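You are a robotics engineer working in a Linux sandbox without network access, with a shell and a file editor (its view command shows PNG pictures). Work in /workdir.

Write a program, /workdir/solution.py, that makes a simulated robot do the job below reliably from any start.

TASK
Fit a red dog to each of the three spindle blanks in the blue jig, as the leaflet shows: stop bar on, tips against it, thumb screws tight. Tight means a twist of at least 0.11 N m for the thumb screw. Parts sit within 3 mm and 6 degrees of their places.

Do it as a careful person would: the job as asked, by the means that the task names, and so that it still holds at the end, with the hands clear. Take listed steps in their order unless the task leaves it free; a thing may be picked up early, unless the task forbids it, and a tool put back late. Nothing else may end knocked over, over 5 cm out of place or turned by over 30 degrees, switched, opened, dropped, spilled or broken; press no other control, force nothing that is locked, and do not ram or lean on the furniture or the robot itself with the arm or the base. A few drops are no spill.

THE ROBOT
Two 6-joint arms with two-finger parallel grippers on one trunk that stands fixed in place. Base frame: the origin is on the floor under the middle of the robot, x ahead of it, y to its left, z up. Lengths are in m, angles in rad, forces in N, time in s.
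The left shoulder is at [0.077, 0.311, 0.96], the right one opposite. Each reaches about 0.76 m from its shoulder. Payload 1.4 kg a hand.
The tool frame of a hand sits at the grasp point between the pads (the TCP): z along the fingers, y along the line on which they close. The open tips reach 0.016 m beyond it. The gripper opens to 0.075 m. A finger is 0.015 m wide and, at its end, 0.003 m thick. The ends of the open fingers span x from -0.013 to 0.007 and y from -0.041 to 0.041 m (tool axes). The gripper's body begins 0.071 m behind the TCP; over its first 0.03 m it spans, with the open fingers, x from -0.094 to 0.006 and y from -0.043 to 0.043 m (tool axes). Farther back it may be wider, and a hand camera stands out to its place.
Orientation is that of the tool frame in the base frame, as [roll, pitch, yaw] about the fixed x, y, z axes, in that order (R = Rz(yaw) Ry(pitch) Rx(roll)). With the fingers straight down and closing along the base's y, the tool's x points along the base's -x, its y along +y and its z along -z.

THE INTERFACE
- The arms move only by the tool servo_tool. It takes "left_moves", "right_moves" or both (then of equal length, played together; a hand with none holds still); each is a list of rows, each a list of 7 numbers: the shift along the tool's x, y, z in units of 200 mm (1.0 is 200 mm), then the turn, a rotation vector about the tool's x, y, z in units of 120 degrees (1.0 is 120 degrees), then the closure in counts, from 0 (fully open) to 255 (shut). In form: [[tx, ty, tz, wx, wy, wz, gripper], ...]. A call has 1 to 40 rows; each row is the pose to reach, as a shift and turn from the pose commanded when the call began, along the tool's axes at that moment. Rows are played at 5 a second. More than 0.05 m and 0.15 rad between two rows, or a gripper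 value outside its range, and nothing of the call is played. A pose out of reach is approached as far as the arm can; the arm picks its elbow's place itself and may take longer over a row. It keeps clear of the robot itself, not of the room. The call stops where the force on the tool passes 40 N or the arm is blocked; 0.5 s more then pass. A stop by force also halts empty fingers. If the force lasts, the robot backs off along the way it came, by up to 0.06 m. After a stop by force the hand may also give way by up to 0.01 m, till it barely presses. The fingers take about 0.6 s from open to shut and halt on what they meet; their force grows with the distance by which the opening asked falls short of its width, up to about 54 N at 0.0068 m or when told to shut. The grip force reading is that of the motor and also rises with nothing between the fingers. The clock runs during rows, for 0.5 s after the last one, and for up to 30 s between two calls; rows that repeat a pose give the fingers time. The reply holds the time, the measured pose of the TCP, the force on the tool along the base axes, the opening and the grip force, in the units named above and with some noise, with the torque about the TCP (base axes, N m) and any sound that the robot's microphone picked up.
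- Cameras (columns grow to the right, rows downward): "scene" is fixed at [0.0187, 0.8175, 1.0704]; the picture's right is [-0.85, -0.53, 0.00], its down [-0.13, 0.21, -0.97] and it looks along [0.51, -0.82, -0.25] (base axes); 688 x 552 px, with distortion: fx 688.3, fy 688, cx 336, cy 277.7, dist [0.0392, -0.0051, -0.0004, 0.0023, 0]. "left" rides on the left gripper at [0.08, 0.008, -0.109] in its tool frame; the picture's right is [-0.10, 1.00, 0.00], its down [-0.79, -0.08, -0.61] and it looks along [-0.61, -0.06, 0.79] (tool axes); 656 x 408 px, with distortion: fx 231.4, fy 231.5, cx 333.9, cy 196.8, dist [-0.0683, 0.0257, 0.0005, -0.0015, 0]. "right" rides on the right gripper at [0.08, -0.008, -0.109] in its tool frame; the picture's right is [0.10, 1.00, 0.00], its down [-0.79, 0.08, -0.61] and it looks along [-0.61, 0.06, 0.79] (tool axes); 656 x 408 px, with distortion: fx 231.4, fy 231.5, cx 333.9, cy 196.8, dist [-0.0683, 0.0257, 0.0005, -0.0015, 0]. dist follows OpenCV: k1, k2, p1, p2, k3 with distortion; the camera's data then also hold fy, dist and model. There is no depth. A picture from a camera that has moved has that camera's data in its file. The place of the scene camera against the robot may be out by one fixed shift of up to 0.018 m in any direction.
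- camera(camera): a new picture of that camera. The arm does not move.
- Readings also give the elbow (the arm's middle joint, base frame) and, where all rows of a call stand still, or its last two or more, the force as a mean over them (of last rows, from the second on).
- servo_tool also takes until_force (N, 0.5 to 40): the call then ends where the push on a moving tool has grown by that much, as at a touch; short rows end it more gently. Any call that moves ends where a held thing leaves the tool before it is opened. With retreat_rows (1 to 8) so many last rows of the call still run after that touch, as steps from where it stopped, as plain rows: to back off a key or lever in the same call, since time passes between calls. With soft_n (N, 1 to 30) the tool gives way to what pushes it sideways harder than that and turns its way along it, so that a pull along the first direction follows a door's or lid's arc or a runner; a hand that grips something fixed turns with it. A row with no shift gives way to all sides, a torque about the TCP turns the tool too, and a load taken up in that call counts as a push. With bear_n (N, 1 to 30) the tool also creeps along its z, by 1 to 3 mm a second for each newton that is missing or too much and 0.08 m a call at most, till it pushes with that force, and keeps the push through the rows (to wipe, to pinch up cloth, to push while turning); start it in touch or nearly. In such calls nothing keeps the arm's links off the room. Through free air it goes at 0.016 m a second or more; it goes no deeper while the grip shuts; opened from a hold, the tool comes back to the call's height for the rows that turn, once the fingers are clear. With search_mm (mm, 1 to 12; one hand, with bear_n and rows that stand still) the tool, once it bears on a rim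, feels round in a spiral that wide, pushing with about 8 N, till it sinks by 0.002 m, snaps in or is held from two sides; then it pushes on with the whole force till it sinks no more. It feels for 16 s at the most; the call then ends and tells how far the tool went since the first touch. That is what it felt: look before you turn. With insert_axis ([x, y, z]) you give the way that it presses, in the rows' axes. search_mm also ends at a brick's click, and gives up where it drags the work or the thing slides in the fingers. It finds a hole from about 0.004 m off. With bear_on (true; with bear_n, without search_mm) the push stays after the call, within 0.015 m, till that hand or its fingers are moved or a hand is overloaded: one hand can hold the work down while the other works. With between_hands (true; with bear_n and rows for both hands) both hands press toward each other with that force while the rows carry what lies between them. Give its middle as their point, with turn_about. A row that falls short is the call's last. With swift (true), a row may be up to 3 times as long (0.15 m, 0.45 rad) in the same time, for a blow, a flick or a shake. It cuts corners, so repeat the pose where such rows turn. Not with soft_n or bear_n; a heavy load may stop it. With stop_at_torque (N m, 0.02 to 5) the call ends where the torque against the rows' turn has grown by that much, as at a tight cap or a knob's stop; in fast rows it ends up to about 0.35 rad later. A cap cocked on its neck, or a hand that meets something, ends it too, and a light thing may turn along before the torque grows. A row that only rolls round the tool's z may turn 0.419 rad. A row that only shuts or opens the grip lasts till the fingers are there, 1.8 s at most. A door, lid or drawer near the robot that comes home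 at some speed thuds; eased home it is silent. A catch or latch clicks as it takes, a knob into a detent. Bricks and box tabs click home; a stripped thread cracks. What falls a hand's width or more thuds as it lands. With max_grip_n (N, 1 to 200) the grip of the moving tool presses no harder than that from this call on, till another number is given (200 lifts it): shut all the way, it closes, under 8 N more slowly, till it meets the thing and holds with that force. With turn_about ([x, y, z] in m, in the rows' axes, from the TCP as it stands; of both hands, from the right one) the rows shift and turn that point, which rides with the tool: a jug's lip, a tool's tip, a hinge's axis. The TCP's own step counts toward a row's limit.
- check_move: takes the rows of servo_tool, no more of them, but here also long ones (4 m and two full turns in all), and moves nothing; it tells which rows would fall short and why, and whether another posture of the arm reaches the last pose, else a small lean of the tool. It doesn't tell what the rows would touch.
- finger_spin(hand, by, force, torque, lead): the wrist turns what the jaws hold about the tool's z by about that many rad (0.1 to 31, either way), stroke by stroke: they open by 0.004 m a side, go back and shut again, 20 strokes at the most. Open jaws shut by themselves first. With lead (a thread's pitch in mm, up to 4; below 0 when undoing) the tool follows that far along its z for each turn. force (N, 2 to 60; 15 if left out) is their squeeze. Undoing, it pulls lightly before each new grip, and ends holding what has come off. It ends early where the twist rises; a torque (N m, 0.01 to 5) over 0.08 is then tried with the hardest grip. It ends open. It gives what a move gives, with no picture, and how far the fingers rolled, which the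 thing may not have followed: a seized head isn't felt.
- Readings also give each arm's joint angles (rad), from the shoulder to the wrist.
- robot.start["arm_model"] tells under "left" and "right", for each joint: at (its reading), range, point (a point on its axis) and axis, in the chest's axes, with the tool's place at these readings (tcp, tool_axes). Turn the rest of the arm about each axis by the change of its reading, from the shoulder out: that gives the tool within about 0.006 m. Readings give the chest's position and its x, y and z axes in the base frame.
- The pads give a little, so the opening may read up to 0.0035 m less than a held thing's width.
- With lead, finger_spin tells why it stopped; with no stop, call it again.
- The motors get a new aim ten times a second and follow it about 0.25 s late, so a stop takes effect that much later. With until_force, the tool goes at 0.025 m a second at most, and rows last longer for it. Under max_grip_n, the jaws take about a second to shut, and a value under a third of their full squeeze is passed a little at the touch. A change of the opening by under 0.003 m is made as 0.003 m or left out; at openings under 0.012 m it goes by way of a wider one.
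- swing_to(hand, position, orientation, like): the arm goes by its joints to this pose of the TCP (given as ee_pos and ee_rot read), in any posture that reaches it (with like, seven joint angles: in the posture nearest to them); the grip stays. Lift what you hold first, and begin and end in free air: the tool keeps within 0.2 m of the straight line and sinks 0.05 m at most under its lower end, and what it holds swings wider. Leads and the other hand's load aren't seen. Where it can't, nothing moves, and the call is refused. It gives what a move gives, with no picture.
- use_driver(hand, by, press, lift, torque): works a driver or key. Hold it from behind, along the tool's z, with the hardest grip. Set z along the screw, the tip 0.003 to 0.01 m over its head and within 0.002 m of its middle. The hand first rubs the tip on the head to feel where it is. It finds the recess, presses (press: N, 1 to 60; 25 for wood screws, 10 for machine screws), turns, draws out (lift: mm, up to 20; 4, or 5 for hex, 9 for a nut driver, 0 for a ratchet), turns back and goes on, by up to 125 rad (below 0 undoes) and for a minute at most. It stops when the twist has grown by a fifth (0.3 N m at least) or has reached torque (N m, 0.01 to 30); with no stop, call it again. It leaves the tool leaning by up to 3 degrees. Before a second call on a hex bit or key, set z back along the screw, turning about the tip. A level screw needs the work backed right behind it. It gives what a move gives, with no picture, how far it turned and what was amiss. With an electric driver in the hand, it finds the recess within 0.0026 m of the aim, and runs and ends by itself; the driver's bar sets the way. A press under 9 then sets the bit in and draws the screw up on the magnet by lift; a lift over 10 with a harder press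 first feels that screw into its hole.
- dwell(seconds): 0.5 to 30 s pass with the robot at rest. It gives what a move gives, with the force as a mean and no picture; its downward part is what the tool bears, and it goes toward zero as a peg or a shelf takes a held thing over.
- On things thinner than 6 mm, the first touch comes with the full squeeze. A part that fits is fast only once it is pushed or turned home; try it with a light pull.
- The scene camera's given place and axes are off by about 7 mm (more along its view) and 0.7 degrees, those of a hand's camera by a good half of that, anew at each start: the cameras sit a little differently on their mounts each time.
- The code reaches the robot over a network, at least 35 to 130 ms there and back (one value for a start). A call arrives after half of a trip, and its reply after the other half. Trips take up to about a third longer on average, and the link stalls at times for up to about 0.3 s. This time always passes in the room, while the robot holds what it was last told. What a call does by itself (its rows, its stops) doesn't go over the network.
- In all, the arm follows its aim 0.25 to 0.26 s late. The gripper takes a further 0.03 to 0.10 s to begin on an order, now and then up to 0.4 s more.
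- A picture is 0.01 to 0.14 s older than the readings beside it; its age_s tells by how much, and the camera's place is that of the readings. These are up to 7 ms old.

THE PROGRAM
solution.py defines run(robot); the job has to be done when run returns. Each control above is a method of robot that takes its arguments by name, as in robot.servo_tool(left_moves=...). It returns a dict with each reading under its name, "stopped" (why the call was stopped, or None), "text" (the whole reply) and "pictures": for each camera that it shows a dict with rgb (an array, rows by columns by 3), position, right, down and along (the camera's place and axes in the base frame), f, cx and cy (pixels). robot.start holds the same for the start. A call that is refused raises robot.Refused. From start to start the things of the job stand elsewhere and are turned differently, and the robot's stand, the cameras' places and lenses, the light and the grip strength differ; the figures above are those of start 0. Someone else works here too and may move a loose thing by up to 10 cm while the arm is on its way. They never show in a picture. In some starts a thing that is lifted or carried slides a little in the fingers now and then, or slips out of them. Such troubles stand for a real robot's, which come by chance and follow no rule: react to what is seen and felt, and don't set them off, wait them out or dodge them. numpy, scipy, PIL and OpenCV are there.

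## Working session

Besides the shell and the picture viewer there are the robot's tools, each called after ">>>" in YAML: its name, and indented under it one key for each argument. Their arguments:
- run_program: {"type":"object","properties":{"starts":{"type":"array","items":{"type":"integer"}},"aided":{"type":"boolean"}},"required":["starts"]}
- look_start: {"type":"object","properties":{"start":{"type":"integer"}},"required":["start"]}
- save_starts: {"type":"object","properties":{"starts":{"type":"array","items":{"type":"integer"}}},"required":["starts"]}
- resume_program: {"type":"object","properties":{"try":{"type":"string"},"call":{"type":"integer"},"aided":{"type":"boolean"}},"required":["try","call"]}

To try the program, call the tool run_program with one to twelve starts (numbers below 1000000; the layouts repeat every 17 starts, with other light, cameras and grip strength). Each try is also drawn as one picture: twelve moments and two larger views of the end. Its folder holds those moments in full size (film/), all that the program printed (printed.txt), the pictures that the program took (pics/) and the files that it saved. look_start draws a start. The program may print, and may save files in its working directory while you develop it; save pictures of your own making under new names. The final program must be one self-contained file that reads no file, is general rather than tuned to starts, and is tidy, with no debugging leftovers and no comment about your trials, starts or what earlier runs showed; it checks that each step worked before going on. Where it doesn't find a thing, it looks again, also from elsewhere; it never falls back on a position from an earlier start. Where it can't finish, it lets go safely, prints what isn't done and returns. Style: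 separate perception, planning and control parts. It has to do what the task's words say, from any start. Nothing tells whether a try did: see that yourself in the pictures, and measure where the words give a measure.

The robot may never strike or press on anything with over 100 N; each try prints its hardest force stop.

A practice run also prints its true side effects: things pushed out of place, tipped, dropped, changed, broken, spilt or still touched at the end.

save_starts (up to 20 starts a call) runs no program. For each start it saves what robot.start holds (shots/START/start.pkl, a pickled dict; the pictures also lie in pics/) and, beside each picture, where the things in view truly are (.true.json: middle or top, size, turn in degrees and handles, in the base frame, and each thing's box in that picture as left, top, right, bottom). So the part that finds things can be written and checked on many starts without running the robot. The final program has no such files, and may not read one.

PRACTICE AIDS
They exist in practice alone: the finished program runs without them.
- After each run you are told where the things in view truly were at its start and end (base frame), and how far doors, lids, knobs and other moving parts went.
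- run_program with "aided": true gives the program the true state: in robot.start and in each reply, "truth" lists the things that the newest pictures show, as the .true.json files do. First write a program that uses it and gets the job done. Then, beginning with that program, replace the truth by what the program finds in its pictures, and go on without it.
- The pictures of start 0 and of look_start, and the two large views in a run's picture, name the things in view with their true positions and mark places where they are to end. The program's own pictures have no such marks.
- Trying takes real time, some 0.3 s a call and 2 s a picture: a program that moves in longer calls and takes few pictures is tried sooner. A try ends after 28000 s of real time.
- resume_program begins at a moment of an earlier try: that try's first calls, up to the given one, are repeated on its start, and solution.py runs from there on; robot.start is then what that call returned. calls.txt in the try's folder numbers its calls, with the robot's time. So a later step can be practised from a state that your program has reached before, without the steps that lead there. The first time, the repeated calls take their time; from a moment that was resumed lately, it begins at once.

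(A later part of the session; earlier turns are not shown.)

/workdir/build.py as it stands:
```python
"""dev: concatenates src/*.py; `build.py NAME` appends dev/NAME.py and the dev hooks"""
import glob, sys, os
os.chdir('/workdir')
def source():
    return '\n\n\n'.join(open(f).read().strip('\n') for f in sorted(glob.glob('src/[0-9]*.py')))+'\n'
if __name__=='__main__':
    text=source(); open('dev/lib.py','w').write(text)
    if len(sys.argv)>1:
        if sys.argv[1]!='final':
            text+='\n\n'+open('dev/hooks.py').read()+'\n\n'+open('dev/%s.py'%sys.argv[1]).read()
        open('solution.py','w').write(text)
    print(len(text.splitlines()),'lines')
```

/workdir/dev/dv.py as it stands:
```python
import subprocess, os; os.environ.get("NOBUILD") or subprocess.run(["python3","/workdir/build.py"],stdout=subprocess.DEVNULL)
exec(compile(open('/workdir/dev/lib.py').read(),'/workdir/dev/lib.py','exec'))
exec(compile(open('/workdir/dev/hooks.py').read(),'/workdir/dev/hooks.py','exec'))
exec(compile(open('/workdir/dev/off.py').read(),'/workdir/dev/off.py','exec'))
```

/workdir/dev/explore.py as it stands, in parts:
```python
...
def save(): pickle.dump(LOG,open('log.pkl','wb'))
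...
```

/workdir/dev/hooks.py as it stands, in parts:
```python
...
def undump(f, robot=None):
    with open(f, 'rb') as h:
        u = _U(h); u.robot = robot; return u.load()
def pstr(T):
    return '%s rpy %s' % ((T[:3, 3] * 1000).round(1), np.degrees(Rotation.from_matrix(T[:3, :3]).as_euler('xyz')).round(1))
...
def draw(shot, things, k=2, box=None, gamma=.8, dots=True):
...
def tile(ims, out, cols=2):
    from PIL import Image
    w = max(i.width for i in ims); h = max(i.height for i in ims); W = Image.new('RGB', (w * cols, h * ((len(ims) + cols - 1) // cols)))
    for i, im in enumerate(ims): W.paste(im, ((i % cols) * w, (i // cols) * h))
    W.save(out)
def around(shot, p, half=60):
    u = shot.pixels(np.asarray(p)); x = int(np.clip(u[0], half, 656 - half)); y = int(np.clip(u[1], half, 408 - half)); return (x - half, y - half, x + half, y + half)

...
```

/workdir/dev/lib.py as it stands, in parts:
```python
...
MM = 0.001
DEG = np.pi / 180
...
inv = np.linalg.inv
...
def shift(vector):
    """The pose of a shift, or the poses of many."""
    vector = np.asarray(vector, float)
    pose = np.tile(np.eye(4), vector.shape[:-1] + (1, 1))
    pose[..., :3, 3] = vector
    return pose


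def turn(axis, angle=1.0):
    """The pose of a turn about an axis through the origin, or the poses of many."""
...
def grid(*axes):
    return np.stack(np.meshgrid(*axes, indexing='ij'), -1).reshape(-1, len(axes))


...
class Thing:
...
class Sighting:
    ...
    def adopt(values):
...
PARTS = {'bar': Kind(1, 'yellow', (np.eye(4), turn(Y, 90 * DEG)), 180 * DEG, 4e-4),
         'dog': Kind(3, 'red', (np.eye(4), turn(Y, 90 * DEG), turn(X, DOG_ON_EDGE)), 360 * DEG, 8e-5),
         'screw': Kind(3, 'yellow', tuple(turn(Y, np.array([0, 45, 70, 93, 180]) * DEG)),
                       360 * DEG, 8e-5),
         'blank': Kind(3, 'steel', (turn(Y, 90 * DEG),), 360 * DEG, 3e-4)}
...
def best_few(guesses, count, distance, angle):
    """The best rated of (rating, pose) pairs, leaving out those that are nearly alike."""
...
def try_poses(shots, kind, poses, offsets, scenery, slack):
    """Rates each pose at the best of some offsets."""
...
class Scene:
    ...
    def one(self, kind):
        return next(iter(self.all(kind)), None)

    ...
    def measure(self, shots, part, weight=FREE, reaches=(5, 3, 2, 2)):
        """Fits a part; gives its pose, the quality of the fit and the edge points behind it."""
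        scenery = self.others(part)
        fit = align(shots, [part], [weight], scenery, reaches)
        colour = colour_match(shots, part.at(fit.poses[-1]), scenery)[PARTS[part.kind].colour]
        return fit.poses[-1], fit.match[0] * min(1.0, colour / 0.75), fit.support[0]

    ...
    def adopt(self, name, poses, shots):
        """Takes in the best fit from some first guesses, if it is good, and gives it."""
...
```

```bash
cd /workdir; ls runs/033_start1 | grep -v -E '^(tr_|adopt_|ck_)' ; ls runs/033_start1/film runs/033_start1/pics | head -30; tail -5 runs/033_start1/calls.txt | cut -c1-300; grep -n -E "approach|gap|plan" runs/033_start1/printed.txt | cut -c1-200
```

```text
calls.txt
film
film.png
moves.txt
pics
printed.txt
solution.py
runs/033_start1/film:
00_0s.png
01_61s.png
02_112s.png
03_192s.png
04_305s.png
05_474s.png
06_731s.png
07_969s.png
08_1197s.png
09_1401s.png
10_1726s.png
11_2082s.png

runs/033_start1/pics:
000_left.json
000_left.png
000_right.json
000_right.png
000_scene.json
000_scene.png
007_left.json
007_left.png
012_left.json
012_left.png
017_left.json
017_left.png
021_left.json
021_left.png
025_left.json
1059 2072.0 s servo_tool
1060 2074.9 s servo_tool
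1061 2075.0 s camera
1062 2077.3 s servo_tool
1063 2081.6 s servo_tool
13:#71 plan left 4.036 True [-0.   5.8 14. ] rpy [180.  30.  90.] (0.3 1.19 0.89 0.65 2.05 1.33)
14:#78 approach rot [-0.16 -0.16 -0.18] mm [-0.51 -0.51 -0.23]
15:#79 gap 0.0156 0.016 rot [-0.36 -0.66  0.02] mm [ 1.02 -1.04  2.11]
21:#105 plan left 1.018 True [-0.   4.9  7. ] rpy [-180.   48.   90.] (0.19 0.7 1.82 -0.21 1.48 -0.06)
22:#112 approach rot [ 0.18 -0.22  0.19] mm [ 0.25 -1.28  0.13]
23:#113 gap 0.0118 0.0118 rot [ 0.18 -0.22  0.19] mm [ 0.35 -1.18  0.13]
30:#140 plan left 0.6907 True [-0.   3.8  7.9] rpy [180.  36.  90.] (0.33 0.77 1.58 0.18 1.56 -0.02)
31:#147 approach rot [-0.19  0.17 -0.2 ] mm [-1.2  0.5  0.2]
32:#148 gap 0.0118 0.0118 rot [-0.19  0.17 -0.15] mm [-1.19  0.49  0.2 ]
39:#175 plan left 0.4938 True [-0.   3.1  8.3] rpy [180.  30.  90.] (0.08 0.9 1.29 0.47 1.46 -0.2)
40:#188 approach rot [ 0.05  0.37 -0.16] mm [-0.43  0.73  0.25]
41:#189 gap 0.0118 0.0118 rot [ 0.05  0.37 -0.16] mm [-0.43  0.63  0.25]
49:#224 plan right 0.4786 True [ 4.7  0.  -8.2] rpy [180. -72. 180.] (-0.04 1.09 1.01 0.97 1.25 -1.63)
50:#241 approach rot [ 0.05 -0.57  0.12] mm [ 2.33 -1.07 -1.42]
51:#242 gap 0.007 0.008 rot [0.12 0.25 0.07] mm [-1.12 -0.69 -1.49]
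56:   [#259 servo_tool: left hand out of reach, approached as far as the arm can: row 4 (row 4: the arm would meet the other arm; short by 0.03 m and 0.07 rad)]
66:#289 plan right 0.3133 True [ 4.7  0.  -8.2] rpy [180. -72. 180.] (-0.05 0.79 1.57 0.81 1.26 -1.63)
67:#306 approach rot [-0.21 -0.62 -0.75] mm [-5.54  1.57  5.83]
68:#307 gap 0.007 0.008 rot [-0.2  -1.28 -0.71] mm [-2.48  1.11  6.05]
77:#344 plan right 0.2819 True [ 4.8  0.  -8.7] rpy [180. -78. 180.] (-0 0.96 1.24 0.95 1.36 -1.58)
78:#361 approach rot [ 0.09 -1.07 -0.72] mm [-5.7   1.07  5.51]
79:#362 gap 0.007 0.008 rot [ 0.1  -1.85 -0.76] mm [-2.73  0.8   6.82]
88:#400 plan left 4.358 False [ 13.1   0.  -16.3] rpy [180. -78. 180.] (0.08 0.82 1.61 0.65 1.38 1.42)
89:#417 approach rot [-0.07  0.13 -0.22] mm [0.3  0.44 1.17]
90:#418 gap 0.0043 0.005 rot [-0.07  0.13 -0.1 ] mm [0.3  0.64 1.18]
94:#432 plan left 0.746 True [-5.4  0.   4.5] rpy [180.  54. 180.] (-0.45 0.99 1.57 0.91 1.06 0.99)
95:#449 approach rot [-0.31  0.15  0.01] mm [ 0.69 -1.2   1.48]
96:#450 gap 0.0206 0.0218 rot [-0.43  0.01  0.1 ] mm [ 0.98 -1.2   1.59]
159:#657 plan right 1.742 True [6.9 0.  5.9] rpy [180. -42. 180.] (1.06 1.22 0.92 0.66 2.31 1.08)
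160:#675 approach rot [ 0.4  -0.9  -0.97] mm [ 1.68  6.12 12.72]
161:#676 gap 0 0.0218 rot [ 0.75 -2.16 -1.33] mm [ 5.3   8.42 20.49]
162:middle thumb screw: the jaws did not meet the screw as planned
169:#697 plan left 1.293 True [-6.9  0.   8.7] rpy [180.  48. 180.] (0.01 0.68 2.05 0.18 1.2 1.59)
170:#704 approach rot [-0.06  0.2   0.09] mm [-0.5   0.86  0.43]
171:#705 gap 0.0206 0.0218 rot [-0.08  0.1   0.13] mm [-0.21  0.76  0.54]
175:#719 plan left 0.8314 True [-5.4  0.   4.5] rpy [180.  54. 180.] (-0.42 0.98 1.6 0.88 1.02 1.03)
176:#736 approach rot [-0.4  -0.1   0.33] mm [ 0.28 -0.17  1.52]
177:#737 gap 0.0206 0.0218 rot [-0.45 -0.09  0.21] mm [ 0.57 -0.29  1.62]
228:#905 plan left 1.239 True [8.4 0.  3.5] rpy [180. -60. 180.] (0.19 0.45 2.33 0 1.23 -0.69)
229:#916 approach rot [ 0.03  0.13 -0.04] mm [-1.42 -0.13 -0.23]
230:#917 gap 0.0206 0.0218 rot [ 0.03  0.13 -0.04] mm [-1.52 -0.34 -0.22]
```

```bash
cd /workdir; python3 - <<'E'
import numpy as np
np.set_printoptions(precision=1, suppress=True, linewidth=200)
M=np.loadtxt('runs/033_start1/moves.txt')
for a,b in ((289,310),(657,678),(400,420)):
    for r in M[(M[:,0]>=a)&(M[:,0]<=b)]:
        print(int(r[0]),int(r[1]),r[2],'q',np.round(r[5:11],2).tolist(),'err mrad',r[11:17]*1e3,'step',r[17:23]*1e3,'mm',r[29:32]*1e3)
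    print()
E
sed -n 295,308p runs/033_start1/calls.txt
```

```text
290 1 0.035 q [-0.05, 0.73, 1.54, 0.9, 1.26, -1.63] err mrad [  1.1 -25.5  23.6  -6.4   1.   11.2] step [  0.  60.   0. -60.   0.   0.] mm [-3.4  0.4  4.8]
293 1 0.006 q [-0.04, 0.76, 1.57, 0.84, 1.27, -1.62] err mrad [ -1.6 -27.9  27.7  -9.5  -1.2   3.2] step [  1.5  53.    6.3 -51.1   5.1  -3.4] mm [-3.2 -0.3  5. ]
295 1 0.006 q [-0.04, 0.78, 1.58, 0.8, 1.27, -1.62] err mrad [  0.2 -25.8  20.1  -9.   -3.3   2.5] step [  3.1  50.7 -18.9 -23.8   5.9  -2. ] mm [-0.7  0.6  6. ]
297 1 0.006 q [-0.04, 0.78, 1.58, 0.8, 1.27, -1.62] err mrad [  1.7 -24.4  16.1   3.3  -0.6   8.6] step [ -0.6  30.5 -31.9   9.4   2.8  -8.6] mm [-2.7  0.9  6.2]
299 1 0.006 q [-0.04, 0.78, 1.58, 0.8, 1.27, -1.62] err mrad [  1.  -27.   28.6  -6.4  -0.5  14.6] step [ -5.7  37.9 -35.6   7.1   0.6 -17.5] mm [-4.8  0.6  4.6]
301 1 0.006 q [-0.04, 0.78, 1.58, 0.8, 1.27, -1.62] err mrad [  0.4 -31.9  33.5 -10.8  -0.7  13.4] step [ -4.2  42.2 -54.1  30.1   0.8 -21.4] mm [-4.6  0.4  5.5]
303 1 0.006 q [-0.04, 0.78, 1.58, 0.8, 1.27, -1.62] err mrad [  1.4 -29.2  27.1  -7.1   1.3  13.4] step [ -5.   46.3 -53.3  26.9  -1.1 -20.7] mm [-3.6  0.5  5.7]
305 1 0.006 q [-0.04, 0.78, 1.58, 0.8, 1.27, -1.62] err mrad [  0.5 -23.7  18.1   0.4   1.4   9.5] step [ -4.3  41.2 -46.7  22.7  -3.2 -21.2] mm [-2.9  0.   5.5]
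308 1 0.006 q [-0.04, 0.69, 1.59, 0.86, 1.28, -1.6] err mrad [  0.2 -27.1  27.5  -8.4  -0.1   6.9] step [  0.4 -55.7 -36.8  92.3   0.    0.4] mm [-4.   0.2  4.4]
310 1 0.035 q [0.42, 0.85, 1.23, 0.74, 1.37, -1.13] err mrad [  8.6 -17.2   7.    3.3   4.7  10.8] step [  0.  60.   0. -60.   0.   0.] mm [-2.6  3.1  6.2]

658 0 0.035 q [-0.52, 0.05, 1.71, 1.39, 1.58, -0.52] err mrad [  3.8   5.  -13.6   9.1  -1.2  -0.3] step [0. 0. 0. 0. 0. 0.] mm [ 1.5 -0.4  2.1]
659 1 0.035 q [1.06, 1.17, 0.9, 0.73, 2.31, 1.08] err mrad [  8.2  12.1 -31.3  28.4   8.4  15.5] step [  0.  60.   0. -60.   0.   0.] mm [-2.5  3.1  1.8]
662 1 0.006 q [1.06, 1.2, 0.91, 0.69, 2.31, 1.08] err mrad [  7.8   6.6 -29.7  28.9   9.3  15.5] step [ -7.8  18.2  49.3 -72.   -8.6 -12.7] mm [-1.9  3.4  4.3]
664 1 0.006 q [1.07, 1.22, 0.93, 0.65, 2.32, 1.08] err mrad [  3.6   4.9 -23.9  24.5   9.9  16.9] step [ -3.2  12.1  43.2 -63.3   3.2 -13.7] mm [-0.1  1.7  3.8]
666 1 0.006 q [1.07, 1.22, 0.93, 0.65, 2.32, 1.08] err mrad [  3.6  14.  -44.   37.   14.8  14.2] step [ -6.6 -12.2  73.  -66.8 -11.6 -25.1] mm [1.1 2.3 4.5]
668 1 0.006 q [1.07, 1.22, 0.93, 0.65, 2.32, 1.08] err mrad [  2.3  10.3 -17.2  17.1  12.4  13.1] step [ -7.2 -18.5  77.  -69.7 -22.1 -23.9] mm [ 0.2 -0.5 -0.5]
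670 1 0.006 q [1.07, 1.22, 0.93, 0.65, 2.32, 1.08] err mrad [  2.6  11.2 -28.   27.4  12.6  13.6] step [ -6.5 -14.   56.7 -56.5 -19.6 -22.8] mm [0.4 0.4 1.7]
672 1 0.006 q [1.07, 1.22, 0.93, 0.65, 2.32, 1.08] err mrad [  3.   12.2 -52.4  47.6  11.7  18.7] step [ -5.4 -15.2  67.3 -63.7 -18.8 -23. ] mm [1.2 3.  7.2]
674 1 0.006 q [1.07, 1.22, 0.93, 0.65, 2.32, 1.08] err mrad [  3.9  12.7 -44.6  36.4  12.8  14.6] step [ -7.1 -13.9  80.8 -81.  -19.9 -29.2] mm [1.  3.1 5.3]

401 0 0.035 q [0.07, 0.75, 1.6, 0.73, 1.38, 1.42] err mrad [-1.   3.8 -2.1  7.3  2.9 -1.3] step [0. 0. 0. 0. 0. 0.] mm [-1.4  1.  -1.3]
404 0 0.006 q [0.08, 0.8, 1.61, 0.69, 1.38, 1.43] err mrad [-3.   3.6 -4.8  5.1 -0.8 -3.4] step [  4.9  35.9  13.3 -48.4  -6.6  11.9] mm [ 0.1  1.2 -0.4]
406 0 0.006 q [0.08, 0.82, 1.61, 0.65, 1.39, 1.44] err mrad [-5.2 -3.4  4.1  3.3 -2.1 -1.2] step [  7.7  22.8   7.2 -36.2  13.6  10.9] mm [-1.2  2.   0.6]
408 0 0.006 q [0.08, 0.82, 1.61, 0.65, 1.39, 1.44] err mrad [ -1.5   2.9 -10.    7.1   2.2   2. ] step [ 7.3  4.2 -2.7 -5.9  2.2  3.4] mm [1.8 0.8 0.8]
410 0 0.006 q [0.08, 0.82, 1.61, 0.65, 1.39, 1.44] err mrad [ 0.  -0.8 -3.   0.6  4.1 -1.8] step [ 4.4 -1.   8.2 -7.7 -0.2 -1.2] mm [1.1 0.5 0.7]
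412 0 0.006 q [0.08, 0.82, 1.61, 0.65, 1.39, 1.44] err mrad [-1.2 -1.1  0.5 -3.6 -1.1 -2.2] step [ 1.9 -1.2  4.8 -2.3 -3.5  1. ] mm [0.8 0.3 0.4]
414 0 0.006 q [0.08, 0.82, 1.61, 0.65, 1.39, 1.44] err mrad [-0.7 -1.9  0.9 -3.2 -2.7 -2.2] step [ 3.5  1.  -1.3  4.4  1.1  2.6] mm [ 0.7 -0.2  0.8]
416 0 0.006 q [0.08, 0.82, 1.61, 0.65, 1.39, 1.44] err mrad [-0.4 -0.1 -3.9  4.9 -2.  -3.7] step [ 2.1  3.9 -3.5  6.1  3.   0.1] mm [ 0.2 -0.2  1. ]
419 0 0.006 q [0.08, 0.75, 1.57, 0.77, 1.39, 1.43] err mrad [ 1.2  5.4 -2.4  4.7  2.7 -2.8] step [ -0.9 -70.8 -31.3 102.2  -0.   -0.9] mm [-1.3  0.  -1.9]

295 553.4 s servo_tool
296 554.3 s servo_tool
297 555.5 s servo_tool
298 556.5 s servo_tool
299 557.6 s servo_tool
300 558.6 s servo_tool
301 559.7 s servo_tool
302 560.7 s servo_tool
303 561.8 s servo_tool
304 562.8 s servo_tool
305 564.0 s servo_tool
306 564.9 s servo_tool
307 566.2 s servo_tool
308 568.2 s servo_tool
```

```bash
cd /workdir; python3 - <<'E'
import numpy as np
np.set_printoptions(precision=1, suppress=True, linewidth=200)
for s in (1,2,3):
  M=np.loadtxt('runs/033_start%d/moves.txt'%s)
  for side in (0,1):
    A=M[(M[:,1]==side)&(M[:,3]==0)]
    print('start',s,'side',side)
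    for a in range(0,1100,100):
        B=A[(A[:,0]>=a)&(A[:,0]<a+100)]
        if len(B)>2: print('  ',a,len(B),'med err mrad',np.median(B[:,11:17],0)*1e3,'mm',np.median(B[:,29:32],0)*1e3,'rms',np.sqrt(np.mean(B[:,29:32]**2,0))*1e3)
E
```

```text
start 1 side 0
   0 20 med err mrad [-0.3  1.5  4.5 -0.6 -1.2 -0.6] mm [-0.5  0.2 -2. ] rms [2.1 1.4 2.1]
   100 32 med err mrad [ 0.3  1.5  2.7 -3.5  0.1  1.2] mm [-0.9 -0.1 -0.5] rms [1.3 1.1 2.5]
   200 6 med err mrad [-0.4 -1.8 -0.9  0.4 -0.1 -1.4] mm [0.1 0.1 0.1] rms [0.7 1.6 2. ]
   300 6 med err mrad [-1.8 -6.4  4.8 -0.4 -0.4 -2.4] mm [-1.7  1.   1. ] rms [2.  1.2 2.3]
   400 27 med err mrad [-0.4 -0.1 -1.2  1.  -1.  -1.6] mm [-0.2 -0.2  0.6] rms [1.1 0.8 1.3]
   600 8 med err mrad [ 0.5  1.7  1.2  0.  -2.1  0.1] mm [-0.9 -0.4 -0.8] rms [1.8 1.5 2.3]
   700 21 med err mrad [-1.3 -0.4  0.7  1.3 -1.3 -0.1] mm [-0.1  0.1 -0.1] rms [1.2 0.7 1.2]
   900 15 med err mrad [-0.2  0.2  0.5  2.1 -1.4  0.6] mm [-0.7  0.5 -1.4] rms [1.5 0.7 1.7]
start 1 side 1
   0 12 med err mrad [ 0.8 -1.5 -0.2  1.9  0.5  1.2] mm [-0.7  0.2  0.1] rms [1.8 1.3 0.9]
   100 5 med err mrad [-0.2 -0.5 -0.7  6.6  0.6 -1.4] mm [ 0.8 -0.4  1.1] rms [1.1 2.1 1.6]
   200 29 med err mrad [ 0.1 -8.  16.1 -1.8 -0.5  2.5] mm [-2.2 -0.4  2.3] rms [3.  1.4 4. ]
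   300 34 med err mrad [  2.2 -25.   23.5  -5.1   2.3  10.7] mm [-3.3  0.4  5.3] rms [3.4 2.2 5.5]
   400 7 med err mrad [  1.3 -21.5  25.5  -8.4  10.9   8.5] mm [-1.8 -0.7  5.4] rms [1.8 1.3 5.3]
   500 17 med err mrad [  2.8 -29.1  33.7 -18.7   9.3  14.1] mm [-1.8 -0.   6.3] rms [2.  0.7 6.4]
   600 20 med err mrad [  3.  -14.   13.3   2.4  10.2  14.2] mm [-1.6 -0.2  4.9] rms [2.3 2.1 5.1]
   700 10 med err mrad [ 1.  -3.4  2.5  1.   0.8  2.3] mm [-1.  -0.1 -0.1] rms [1.2 0.7 1.4]
   800 18 med err mrad [ 0.7 -6.7 11.2 -4.1  2.5  2.3] mm [-0.7 -0.2  0.2] rms [1.  0.5 0.8]
   900 12 med err mrad [-0.3  0.6 -0.4  0.6  1.7 -0.3] mm [ 0.  -0.5  0.1] rms [0.9 1.  1.7]
   1000 12 med err mrad [ 0.7 -0.3 -0.8  3.6  2.7  2. ] mm [-0.6 -0.2  0.2] rms [0.8 0.8 0.6]
start 2 side 0
   0 23 med err mrad [ 1.3 -0.3  1.7  2.1  0.6  1.2] mm [-0.9 -0.4 -0.9] rms [1.8 1.8 2.8]
   100 24 med err mrad [ 0.  -3.8  0.4 -0.1 -1.5 -1. ] mm [-0.1 -0.1  0.3] rms [1.  1.5 2.9]
   200 28 med err mrad [-0.6  0.5  2.3 -0.6 -1.2  0.4] mm [-0.6  0.5 -0.8] rms [1.6 1.2 2.4]
   300 7 med err mrad [-1.9  1.2  4.1 -7.7 -2.1 -3.2] mm [-0.2  1.1 -1.3] rms [1.  1.3 2.1]
   400 3 med err mrad [ 9.9 -5.   2.9  0.5  3.5 11.1] mm [-2.5 -1.  -1.4] rms [2.8 2.3 2.4]
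   500 26 med err mrad [ 0.5 -0.9  1.  -0.4 -0.2 -0. ] mm [-0.  -0.9 -0.3] rms [1.3 1.2 1.7]
   600 13 med err mrad [-0.1 -0.7  1.5  0.5 -1.1  1.3] mm [-0.2 -0.2  0.1] rms [1.  1.1 1.6]
   800 19 med err mrad [ 1.6 -4.   0.3  3.3  0.4  0.6] mm [-0.3 -0.5 -0.1] rms [1.4 2.  3.4]
   1000 18 med err mrad [ 1.4 -0.3  3.3 -2.9  0.9  1.4] mm [-0.  -0.3  0.1] rms [1.2 1.2 1.8]
start 2 side 1
   0 10 med err mrad [-0.7  1.2 -1.2  1.8  1.   0.8] mm [-0.3 -0.2 -0.6] rms [1.4 1.4 1.8]
   100 14 med err mrad [-0.6 -0.9  3.9 -1.6 -0.3 -0.7] mm [-0.4 -0.5 -0.8] rms [1.  1.2 1.4]
   200 9 med err mrad [-1.9 -0.8  1.7 -0.5 -0.8 -1.3] mm [-0.6 -0.7 -0.1] rms [1.  1.2 1.6]
   300 31 med err mrad [-1.3  1.2  2.4 -2.  -0.1 -0. ] mm [-0.8 -0.4 -1. ] rms [1.5 1.9 2.3]
   400 35 med err mrad [-1.4 -0.7  4.2 -3.3  0.4 -0.6] mm [-0.7 -0.6 -0.9] rms [1.5 1.7 1.7]
   500 11 med err mrad [-0.6 -3.2  1.4  1.8  0.6 -0.1] mm [-0.9 -0.4  0.1] rms [1.5 2.8 2.7]
   600 12 med err mrad [ 1.8 -2.5  4.2 -3.1  1.   2.8] mm [-0.5  0.8  0.3] rms [0.9 0.9 1.1]
   700 14 med err mrad [ 1.4 -2.7  8.9 -5.5  0.6  2.6] mm [-0.9  0.6 -0. ] rms [1.3 0.9 0.9]
   800 14 med err mrad [-1.6 -0.1  0.6  2.9 -0.  -0.5] mm [-0.6 -0.6  0.1] rms [1.7 1.  2.1]
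   900 19 med err mrad [ 1.3 -3.9  9.4 -6.1 -0.7  3.1] mm [-0.8  0.6 -0.3] rms [1.3 0.7 1.4]
   1000 5 med err mrad [  0.6  -4.7  11.3 -10.2  -0.1   2.5] mm [-0.8  0.1 -0.5] rms [1.3 0.7 1. ]
start 3 side 0
   0 24 med err mrad [-2.  -0.3  3.2 -1.7 -1.1 -1.4] mm [-0.3  0.8 -0.7] rms [1.1 1.  2.2]
   100 30 med err mrad [-0.9  0.9  1.  -0.6 -0.6  0.1] mm [-0.4  0.3 -0.8] rms [1.3 0.7 1.8]
   200 11 med err mrad [-0.1  1.1  1.8  0.7  0.6 -0.2] mm [ 0.3  0.2 -1.5] rms [0.9 1.4 1.9]
   300 7 med err mrad [-3.2  4.3 -0.3  0.7 -1.7 -0.6] mm [ 0.5  0.8 -1.2] rms [1.4 1.7 1.4]
   400 14 med err mrad [-3.  -3.4  9.1 -9.  -2.4 -3.9] mm [ 0.9  1.2 -0.2] rms [1.1 1.2 1.6]
   500 24 med err mrad [-1.  -3.2 -0.4  1.2 -0.9 -1.2] mm [0.5 0.6 0.2] rms [1.9 2.1 2.2]
   600 31 med err mrad [-0.8  1.4 -0.3  1.6 -1.6 -0.6] mm [-0.2  0.6 -0.8] rms [1.1 1.1 2. ]
   700 22 med err mrad [-1.5 -3.   8.4 -7.7 -1.3 -2.1] mm [-0.   0.4  0.1] rms [0.8 1.  1.5]
   800 26 med err mrad [-1.3 -1.3  1.3  0.5 -1.1 -0.9] mm [-0.3  0.4  0.4] rms [0.8 1.  1.3]
   900 20 med err mrad [-2.1 -0.2 -0.5  0.7 -0.8 -0.4] mm [0.  0.9 0.2] rms [0.6 1.3 1.2]
   1000 9 med err mrad [-2.1 -2.8 -0.4  5.  -0.4 -1. ] mm [-0.2  1.2  1.3] rms [0.6 1.3 1.6]
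start 3 side 1
   0 11 med err mrad [ 0.1 -0.5  5.9  0.3  0.8 -0.9] mm [-0.5  0.3 -0.7] rms [1.3 1.2 1.1]
   100 5 med err mrad [ 0.2  2.2 -1.5  5.6  1.2 -0.5] mm [ 0.3 -0.1  0.4] rms [1.3 0.7 1.2]
   200 25 med err mrad [-0.4  1.5  2.1  0.9  0.3 -0.7] mm [-0.6 -0.4 -0.6] rms [1.2 1.8 2.2]
   300 35 med err mrad [ 0.4 -2.4  4.9 -2.8  0.6 -0.8] mm [-0.8 -0.1 -0.6] rms [1.4 2.4 1.9]
   400 7 med err mrad [ 0.3 -5.7  5.2  2.8  1.5 -1. ] mm [-0.8 -0.2  1.5] rms [1.4 0.5 2.1]
```

```bash
cd /workdir; grep -n -E "^#(5[0-9][0-9]|6[0-4]) " runs/033_start2/printed.txt | cut -c1-200 | head -40; ls runs/033_start2 | grep -E "adopt|ck_" | tr '\n' ' '
```

```text
1:#64 adopt blank 0.854 500 [ 421.  -324.6  769.9] rpy [ -39.3   90.  -143.9]
2:#64 adopt blank 0.9232 508 [ 469.6 -337.   769.9] rpy [-178.1   89.9   77.3]
3:#64 adopt blank 0.8468 470 [ 518.4 -349.6  769.9] rpy [179.6  89.4  75.8]
4:#64 adopt bar 0.9935 765 [699.7 164.3 758.9] rpy [ 6.   1.  80.2]
5:#64 adopt dog 0.8675 415 [579.2  71.1 798.4] rpy [ -0.3  -0.7 -83.8]
6:#64 adopt dog 0.875 328 [570.8 191.  798.4] rpy [  0.2   0.3 -86.2]
7:#64 adopt dog 0.8918 564 [575.  131.1 798.3] rpy [ -0.2   0.5 -87.2]
8:#64 adopt screw 0.8155 466 [493.1 -14.1 746.3] rpy [-179.8    1.4 -180. ]
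9:#64 adopt screw 0.8669 526 [423.7 156.6 751.1] rpy [ 29.1  89.7 -24.4]
10:#64 adopt screw 0.7365 277 [539.5  83.2 763.7] rpy [-16.7  78.4  25.5]
100:#502 confirm blank True rot [ 0.14 -0.01 -0.11] mm [0.02 2.17 0.22]
101:#502 push right 0
102:#508 pushed rot [-0.92  0.57 -0.17] mm [-1.13  1.81 -0.59] [-1.7 -2.7  0.2]
103:#516 short -0.001
105:#524 adopt screw 0.6074 298 [540.   83.6 761.1] rpy [-3.3 67.9  0.2]
106:#524 plan left 0.8236 False [-10.7   0.    3. ] rpy [180.  84. 180.] (0.43 1.05 1.11 0.68 1.71 0.49)
107:#541 approach rot [-0.2  -0.14 -0.15] mm [ 0.62 -2.15 -0.64]
108:#542 gap 0.0156 0.0218 rot [-0.09 -0.08 -0.22] mm [ 0.62 -2.15 -0.68]
111:#554 adopt screw 0.5755 351 [536.1  86.2 761.9] rpy [  9.8  85.3 -54.4]
114:#563 adopt screw 0.7047 342 [535.3  84.8 761.1] rpy [ 29.5  88.  -41.7]
117:#573 adopt screw 0.8149 308 [493.  -14.6 745.7] rpy [-177.7   -0.3 -180. ]
118:#573 plan left 2.359 False [  7.2   0.  -30.1] rpy [  0. -54.   0.] (0.82 0.93 1.52 0.17 2.37 0.92)
119:#581 approach rot [0.02 0.28 0.2 ] mm [ 0.34  1.33 -0.57]
120:#582 gap 0.0043 0.005 rot [-0.02  0.15  0.23] mm [ 0.65  1.63 -0.53]
121:#584 hold ((0.88 153) (0.77 164) (0.82 157) (0.77 147)) rot [ 0.    0.07 -0.  ] mm [ 0.26  0.02 -0.37]
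122:#584 aside
123:#596 adopt screw 0.7717 368 [535.3  84.9 761.2] rpy [ 35.6  88.3 -35.5]
adopt_064_0.pkl adopt_064_1.pkl adopt_064_2.pkl adopt_064_3.pkl adopt_064_4.pkl adopt_064_5.pkl adopt_064_6.pkl adopt_064_7.pkl adopt_064_8.pkl adopt_064_9.pkl adopt_071_10.pkl adopt_084_11.pkl adopt_1027_33.pkl adopt_1036_34.pkl adopt_1045_35.pkl adopt_1054_36.pkl adopt_1063_37.pkl adopt_1072_38.pkl adopt_1081_39.pkl adopt_1090_40.pkl adopt_1099_41.pkl adopt_174_12.pkl adopt_174_13.pkl adopt_228_14.pkl adopt_273_15.pkl adopt_326_16.pkl adopt_358_17.pkl adopt_413_18.pkl adopt_468_19.pkl adopt_524_20.pkl adopt_554_21.pkl adopt_563_22.pkl adopt_573_23.pkl adopt_596_24.pkl adopt_605_25.pkl adopt_807_26.pkl adopt_807_27.pkl adopt_816_28.pkl adopt_853_29.pkl adopt_853_30.pkl adopt_863_31.pkl adopt_873_32.pkl ck_1019_middle_thumb_screw.pkl ck_1027_setback.pkl ck_1036_setback.pkl ck_1045_setback.pkl ck_1054_setback.pkl ck_1063_setback.pkl ck_1072_setback.pkl ck_1081_setback.pkl ck_1090_setback.pkl ck_1099_setback.pkl ck_1102_end.pkl ck_138_setback.pkl ck_166_stop_bar.pkl ck_220_far_dog.pkl ck_265_middle_dog.pkl ck_318_near_dog.pkl ck_406_far_blank.pkl ck_461_middle_blank.pkl ck_516_near_blank.pkl ck_543_setback.pkl ck_554_setback.pkl ck_563_setback.pkl ck_596_setback.pkl ck_64_finding_the_things.pkl ck_74_setback.pkl ck_799_far_thumb_screw.pkl ck_807_setback.pkl ck_836_setback.pkl ck_853_setback.pkl ck_863_setback.pkl 
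```

```bash
cd /workdir; cat > /tmp/v1.py <<'E'
exec(open('/workdir/dev/dv.py').read())
ims=[]
for f,P in (('adopt_524_20',None),('adopt_596_24',None)):
    sc,(name,poses,shots),kw=undump('runs/033_start2/%s.pkl'%f)
    p=sc.adopt(name,poses,shots)
    print(pstr(p.pose), 'in board', pstr(inv(sc.one('dog board').pose)@p.pose))
    for sh in shots:
        b=around(sh,p.middle,50)
        ims+= [draw(sh,[],4,b), draw(sh,sc.things,4,b)]
tile(ims,'/tmp/a.png',4)
E
python3 /tmp/v1.py
```

```text
[540.   83.6 761.1] rpy [-3.3 67.9  0.2] in board [ 44.6 -38.8  21.1] rpy [-3.3 67.8 86. ]
[535.3  84.9 761.2] rpy [ 35.6  88.3 -35.5] in board [ 43.2 -42.6  21.2] rpy [36.1 88.3 50.7]
```

View /tmp/a.png

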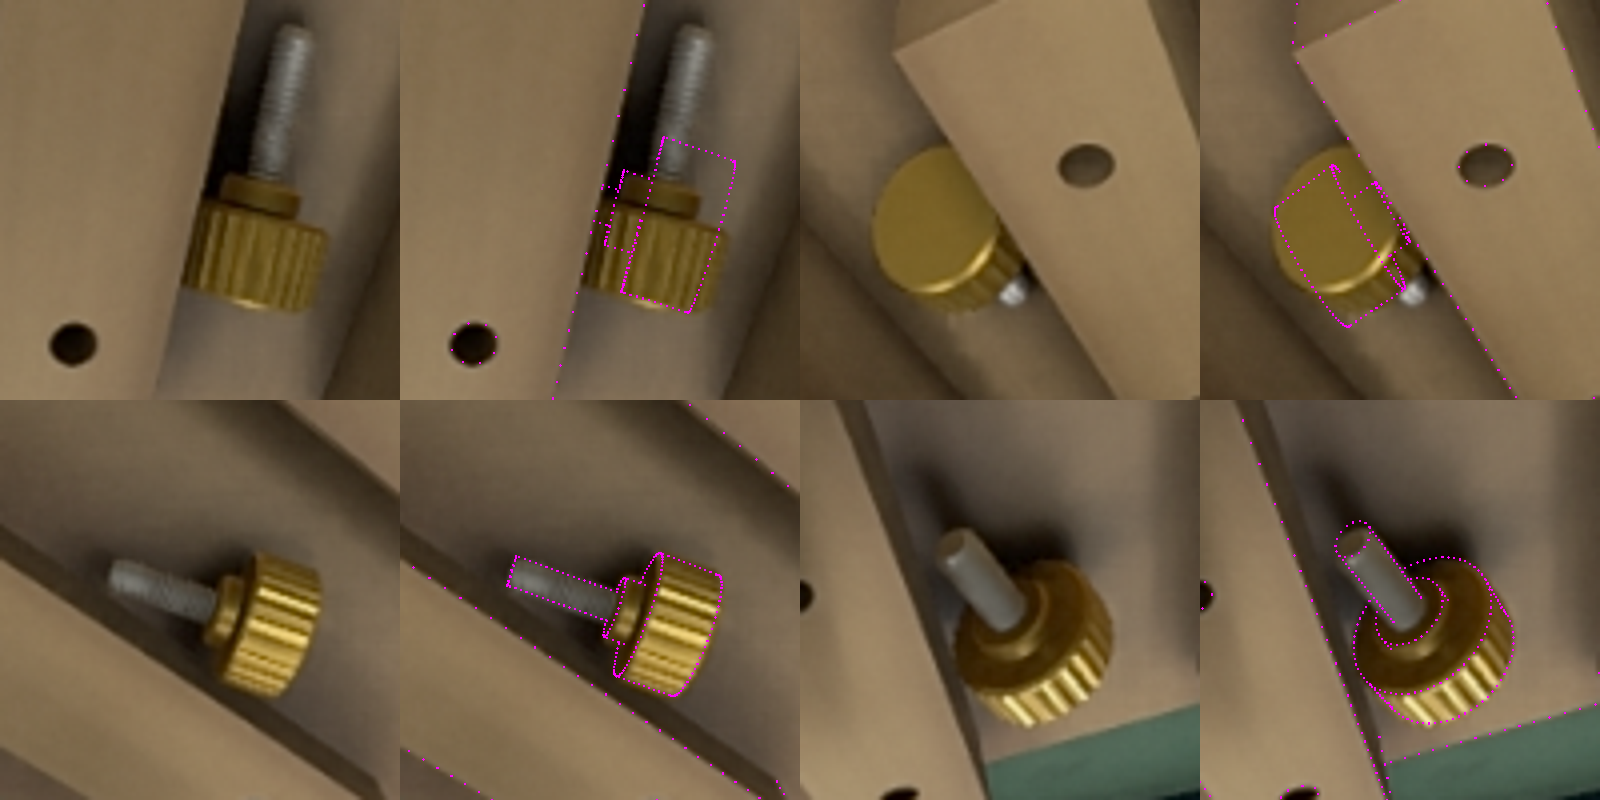

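```bash
cd /workdir; cat > /tmp/v2.py <<'E'
exec(open('/workdir/dev/dv.py').read())
import glob
sc,(name,poses,shots),kw=undump('runs/033_start2/adopt_524_20.pkl')
B=inv(sc.one('dog board').pose)
print('given'); 
for p in poses:
    q=sc.measure(shots,Thing(name,p),reaches=(7,5,3,2,2)); print(pstr(B@p),'->',pstr(B@q[0]),q[1:])
anchor=poses[0][:3,3]
for span,slack in ((4,2),(8,1),(8,2)):
    t=time.process_time(); guesses=[]
    around_=np.arange(-span,span+1,2)*MM
    for att in PARTS[name].attitudes:
        for pose in shift(anchor)@turn(Z,np.arange(0,1e-3 if abs(att[2,2])>.99 else 2*np.pi,15*DEG))@att:
            guesses+=try_poses(shots,name,[pose],grid(around_,around_,np.arange(-4,5,2)*MM),sc.things,slack)
    print(span,slack,time.process_time()-t)
    for p in best_few(guesses,5,0.01,25*DEG):
        q=sc.measure(shots,Thing(name,p),reaches=(7,5,3,2,2)); print(pstr(B@p),'->',pstr(B@q[0]),q[1:])
E
python3 /tmp/v2.py
```

```text
given
[ 41.7 -38.8  26.1] rpy [-49.9  89.6  24.7] -> [ 42.5 -39.9  24.7] rpy [-175.6   85.1 -103.5] (np.float64(0.3753478957577802), np.float64(284.0))
[ 45.6 -41.1  22.1] rpy [  0.   45.  -49.2] -> [ 46.8 -39.8  18.7] rpy [ -2.6  48.4 -49.3] (np.float64(0.564625850340136), np.float64(147.0))
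[ 45.7 -39.1  22.1] rpy [ 0.  45.  -4.1] -> [ 46.5 -41.2  22. ] rpy [ 1.  46.2 -4.1] (np.float64(0.48756218905472637), np.float64(201.0))
[ 45.7 -39.1  22.1] rpy [-0.  70.  85.8] -> [ 44.6 -38.8  21.1] rpy [-3.3 67.8 86. ] (np.float64(0.6073825503355704), np.float64(298.0))
[ 45.6 -41.1  22.1] rpy [-0.  -0.  85.8] -> [ 46.  -41.2  19.4] rpy [-2.6  3.6 85.7] (np.float64(0.4470588235294118), np.float64(170.0))
[ 43.7 -39.   22.1] rpy [ -0.   45.  115.8] -> [ 44.  -40.5  21.4] rpy [ -3.5  52.5 115.5] (np.float64(0.41482300884955753), np.float64(226.0))
4 2 0.8802814480000001
[ 45.6 -41.1  22.1] rpy [  0.   45.  -49.2] -> [ 46.8 -39.8  18.7] rpy [ -2.6  48.4 -49.3] (np.float64(0.564625850340136), np.float64(147.0))
[ 45.7 -39.1  22.1] rpy [  0.1  45.  -19.1] -> [ 46.8 -41.2  22.3] rpy [ -2.1  51.3 -19.4] (np.float64(0.4755854745425239), np.float64(199.0))
[ 45.7 -39.1  22.1] rpy [-0.  70.  85.8] -> [ 44.6 -38.8  21.1] rpy [-3.3 67.8 86. ] (np.float64(0.6073825503355704), np.float64(298.0))
[ 45.6 -41.1  22.1] rpy [-0.  -0.  85.8] -> [ 46.  -41.2  19.4] rpy [-2.6  3.6 85.7] (np.float64(0.4470588235294118), np.float64(170.0))
[ 45.6 -41.1  22.1] rpy [ 0.1 70.  -4.1] -> [ 48.4 -42.4  22.6] rpy [ 4.5 69.9 -4.1] (np.float64(0.7651515151515151), np.float64(264.0))
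8 1 1.389777922
[ 49.5 -41.4  22.1] rpy [ 0.1 70.  -4.1] -> [ 48.3 -42.7  22.3] rpy [ 0.5 69.2 -4.1] (np.float64(0.7413127413127413), np.float64(259.0))
[ 45.6 -41.1  22.1] rpy [  0.   45.  -49.2] -> [ 46.8 -39.8  18.7] rpy [ -2.6  48.4 -49.3] (np.float64(0.564625850340136), np.float64(147.0))
[ 49.7 -39.4  22.1] rpy [  0.1  45.  -19.1] -> [ 49.  -40.6  19.4] rpy [  1.2  50.5 -19.1] (np.float64(0.6193548387096774), np.float64(155.0))
[ 49.4 -43.4  22.1] rpy [-0.  -0.  85.8] -> [ 49.3 -43.7  23.6] rpy [ 6.6 -6.  85.3] (np.float64(0.5617283950617284), np.float64(162.0))
[ 45.7 -39.1  22.1] rpy [-0.  70.  85.8] -> [ 44.6 -38.8  21.1] rpy [-3.3 67.8 86. ] (np.float64(0.6073825503355704), np.float64(298.0))
8 2 1.3086836280000007
[ 49.5 -41.4  22.1] rpy [ 0.1 70.  -4.1] -> [ 48.3 -42.7  22.3] rpy [ 0.5 69.2 -4.1] (np.float64(0.7413127413127413), np.float64(259.0))
[ 49.5 -41.4  22.1] rpy [  0.1  45.  -19.1] -> [ 49.2 -40.9  19.3] rpy [ -4.3  47.3 -19.2] (np.float64(0.5576923076923077), np.float64(156.0))
[ 45.6 -41.1  22.1] rpy [  0.   45.  -49.2] -> [ 46.8 -39.8  18.7] rpy [ -2.6  48.4 -49.3] (np.float64(0.564625850340136), np.float64(147.0))
[ 49.4 -43.4  26.1] rpy [-0.  -0.  85.8] -> [ 49.6 -43.8  24. ] rpy [ 4.  -5.7 85.5] (np.float64(0.5654761904761905), np.float64(168.0))
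[ 47.7 -39.2  22.1] rpy [ -0.1  70.  100.8] -> [ 46.8 -40.9  20.6] rpy [-10.9  77.4  98.2] (np.float64(0.452), np.float64(250.0))
```

```bash
cd /workdir; sed -n 11,40p runs/033_start2/printed.txt | cut -c1-200; grep -h "bar miss" runs/03*/printed.txt
```

```text
checkpoint 64 finding_the_things clock 127.5 cpu 61
#71 adopt bar 0.9947 564 [699.4 165.1 759.2] rpy [ 6.2  1.3 80.3]
#71 plan left 3.031 True [-0.  44.8 11.5] rpy [-180.   48.   90.] (0.21 1.09 1.16 0.18 1.58 0.05)
stop bar: the bar is not where it was
checkpoint 74 setback clock 181.1 cpu 69
#84 adopt bar 0.9892 555 [699.  166.1 759.1] rpy [ 6.2  0.8 80.3]
#84 plan left 3.933 True [-0.  24.8 11.5] rpy [-180.   48.   90.] (0.25 1.21 0.92 0.32 1.76 0.21)
#101 approach rot [ 0.04  0.66 -0.2 ] mm [-2.43 -1.5  -2.61]
#102 gap 0.0155 0.016 rot [-0.13  0.65 -0.35] mm [-2.35 -1.9  -2.57]
#104 hold ((0.89 94) (0.91 95) (1 31) (0.86 29)) rot [-1.12 -0.5  -0.42] mm [0.82 0.19 0.8 ]
#114 bar miss [ 0.83 -3.48  0.54]
#120 bar miss [-0.35  0.67 -1.99]
#126 bar miss [ 0.38  0.93 -1.42]
#132 bar miss [-0.83  0.46 -1.03]
#138 bar miss [ 0.41  0.47 -1.33]
stop bar: the bar does not go on the pins
checkpoint 138 setback clock 265.1 cpu 82
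#141 hold ((0.92 88) (0.85 60) (0.51 195) (0.85 27)) rot [ 0.76 -0.01 -0.8 ] mm [ 0.25 -0.14  0.76]
#142 hold ((0.9 89) (0.86 59) (0.52 199) (0.85 27)) rot [ 0.1   0.02 -0.04] mm [-0.04 -0.06  0.13]
#154 bar miss [-0.58 -0.22 -1.23]
#160 bar miss [-0.31  0.71 -4.22]
#166 confirm bar True rot [ 0.25 -0.14  0.05] mm [-0.43 -0.16  0.18]
checkpoint 166 stop_bar clock 299.5 cpu 86
#174 adopt dog 0.8433 300 [579.4  71.3 798.3] rpy [ 0.9  0.  93.4]
#174 adopt screw 0.8718 78 [537.5  82.1 760.2] rpy [-179.8   86.8 -179.9]
#174 plan right 1.55 True [-0.   5.4  6.5] rpy [-180.   54.   90.] (0.73 1.12 1.05 0.18 2.09 0.45)
#192 approach rot [ 0.21 -0.14 -0.29] mm [ 1.3  -0.48  1.13]
#193 gap 0.0118 0.0118 rot [ 0.3  -0.27 -0.26] mm [ 1.33 -0.27  1.21]
#195 hold ((0.98 168) (0.99 144) (1 141) (0.98 167)) rot [-0.39 -5.09  0.03] mm [-0.31  0.12 -0.92]
#206 tip miss [ 3.55 -2.02  0.43] [-0.74 -0.67  0.  ] (0.45 0.76 1.66 -0.2 1.95 0.37)
#90 bar miss [ 0.68 -0.49 -1.44]
#96 bar miss [-0.02  0.11 -4.57]
#90 bar miss [-0.04  0.21 -4.75]
#101 bar miss [ 0.22 -0.23 -4.68]
#91 bar miss [ 0.28  0.12 -5.06]
#114 bar miss [ 0.83 -3.48  0.54]
#120 bar miss [-0.35  0.67 -1.99]
#126 bar miss [ 0.38  0.93 -1.42]
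#132 bar miss [-0.83  0.46 -1.03]
#138 bar miss [ 0.41  0.47 -1.33]
#154 bar miss [-0.58 -0.22 -1.23]
#160 bar miss [-0.31  0.71 -4.22]
#101 bar miss [-0.35  0.33 -4.92]
```

```bash
cd /workdir; grep -h -E "tip miss|plan .* True.*|aside|checkpoint" runs/033_start3/printed.txt runs/033_start1/printed.txt | cut -c1-200 | sed -n 1,100p | grep -E "tip miss|screw|aside"
```

```text
#138 tip miss [ 0.36  0.01 -2.41] [-0.7   0.71  0.  ] (0.51 0.88 1.31 0.25 1.88 0.45)
#179 tip miss [ 0.13  0.2  -2.14] [-0.7   0.71  0.  ] (0.53 0.81 1.34 0.48 1.79 0.51)
#218 tip miss [ 0.05 -0.16 -4.54] [-0.7   0.71  0.  ] (0.55 0.77 1.37 0.67 1.68 0.54)
#404 tip miss [0.95 3.52 1.01] [-0.84 -0.54  0.  ] (0.44 0.92 1.42 -0.2 0.97 -0.4)
#412 tip miss [ 0.2   1.91 -1.86] [-0.84 -0.54  0.  ] (0.43 0.92 1.47 -0.29 0.96 -0.39)
#420 tip miss [-1.35 -1.17 -3.82] [-0.3  -0.95  0.  ] (0.4 0.95 1.46 -0.34 0.89 -0.3)
checkpoint 573 far_thumb_screw clock 1128.3 cpu 222
#600 aside
#643 tip miss [ 0.9  -4.34 -5.48] [-0.88  0.48  0.  ] (0.33 0.69 1.81 -0.23 0.9 -0.51)
#651 tip miss [ 1.66 -5.15 -5.73] [-0.88  0.48  0.  ] (0.32 0.68 1.91 -0.42 0.88 -0.48)
#659 tip miss [-1.33  1.81 -0.35] [-0.98 -0.2   0.  ] (0.36 0.63 1.82 -0.16 0.99 -0.6)
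#667 tip miss [ 1.44 -1.67  1.3 ] [-0.36  0.93  0.  ] (0.3 0.67 1.85 -0.29 0.86 -0.49)
#675 tip miss [0.79 5.28 1.01] [-0.88  0.48  0.  ] (0.32 0.64 1.87 -0.26 0.93 -0.55)
#681 aside
#719 tip miss [-1.62  0.41 -0.51] [-0.88  0.48  0.  ] (0.17 1.13 1.19 0.61 0.48 1.71)
#727 tip miss [-0.67  2.06 -6.02] [-0.88  0.48  0.  ] (0.17 1.13 1.21 0.57 0.5 1.7)
checkpoint 860 middle_thumb_screw clock 1685.1 cpu 310
#877 aside
#920 tip miss [-0.78 -0.85 -6.63] [-0.85  0.53  0.  ] (0.46 0.56 1.83 0.13 1.16 -0.57)
checkpoint 1068 near_thumb_screw clock 2094.2 cpu 343
#126 tip miss [ 0.63 -0.2  -2.92] [-0.7   0.72  0.  ] (0.63 0.95 1.27 0.11 2 0.47)
#161 tip miss [ 0.91 -0.13 -2.98] [-0.7   0.72  0.  ] (0.65 0.88 1.26 0.43 1.92 0.6)
#202 tip miss [ 1.65  1.07 -0.14] [-0.7   0.72  0.  ] (0.69 0.77 1.38 0.51 1.88 0.64)
#210 tip miss [-0.43 -0.35 -1.73] [-0.72 -0.7   0.  ] (0.75 0.89 1.16 0.71 1.99 0.65)
#420 aside
#463 tip miss [ 0.98 -0.77 -6.25] [-0.86  0.51  0.  ] (0.51 0.86 1.49 -0.19 1.44 -0.06)
checkpoint 649 far_thumb_screw clock 1230.5 cpu 258
#707 aside
#750 tip miss [-0.67 -0.81 -3.9 ] [-0.83  0.55  0.  ] (0.45 0.76 1.7 -0.25 0.99 -0.44)
checkpoint 897 middle_thumb_screw clock 1716.7 cpu 293
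#930 tip miss [ 0.67  1.9  -0.63] [-0.8  0.6  0. ] (0.98 1.08 1.32 0.5 2.7 -1.74)
#938 tip miss [-2.44 -0.77 -7.06] [-0.8  0.6  0. ] (0.98 1.04 1.36 0.46 2.62 -1.78)
checkpoint 1062 near_thumb_screw clock 2077.3 cpu 315
```

```bash
cd /workdir; ls runs/033_start3 | grep -E "tr_(6[3-8]).*jpg" | tr '\n' ' '; python3 - <<'E'
from PIL import Image
import glob
fs=[f for f in sorted(glob.glob('/workdir/runs/033_start3/tr_6[3-7]*.jpg'))][:8]
ims=[Image.open(f) for f in fs]; print(fs)
ims=[i.resize((i.width*3//4,i.height*3//4)) for i in ims]
w,h=ims[0].size
W=Image.new('RGB',(2*w,h*4))
for k,i in enumerate(ims): W.paste(i,((k%2)*w,(k//2)*h))
W.save('/tmp/a.png')
E
```

```text
tr_639.jpg tr_643.jpg tr_647.jpg tr_651.jpg tr_655.jpg tr_659.jpg tr_663.jpg tr_667.jpg tr_671.jpg tr_675.jpg ['/workdir/runs/033_start3/tr_639.jpg', '/workdir/runs/033_start3/tr_643.jpg', '/workdir/runs/033_start3/tr_647.jpg', '/workdir/runs/033_start3/tr_651.jpg', '/workdir/runs/033_start3/tr_655.jpg', '/workdir/runs/033_start3/tr_659.jpg', '/workdir/runs/033_start3/tr_663.jpg', '/workdir/runs/033_start3/tr_667.jpg']
```

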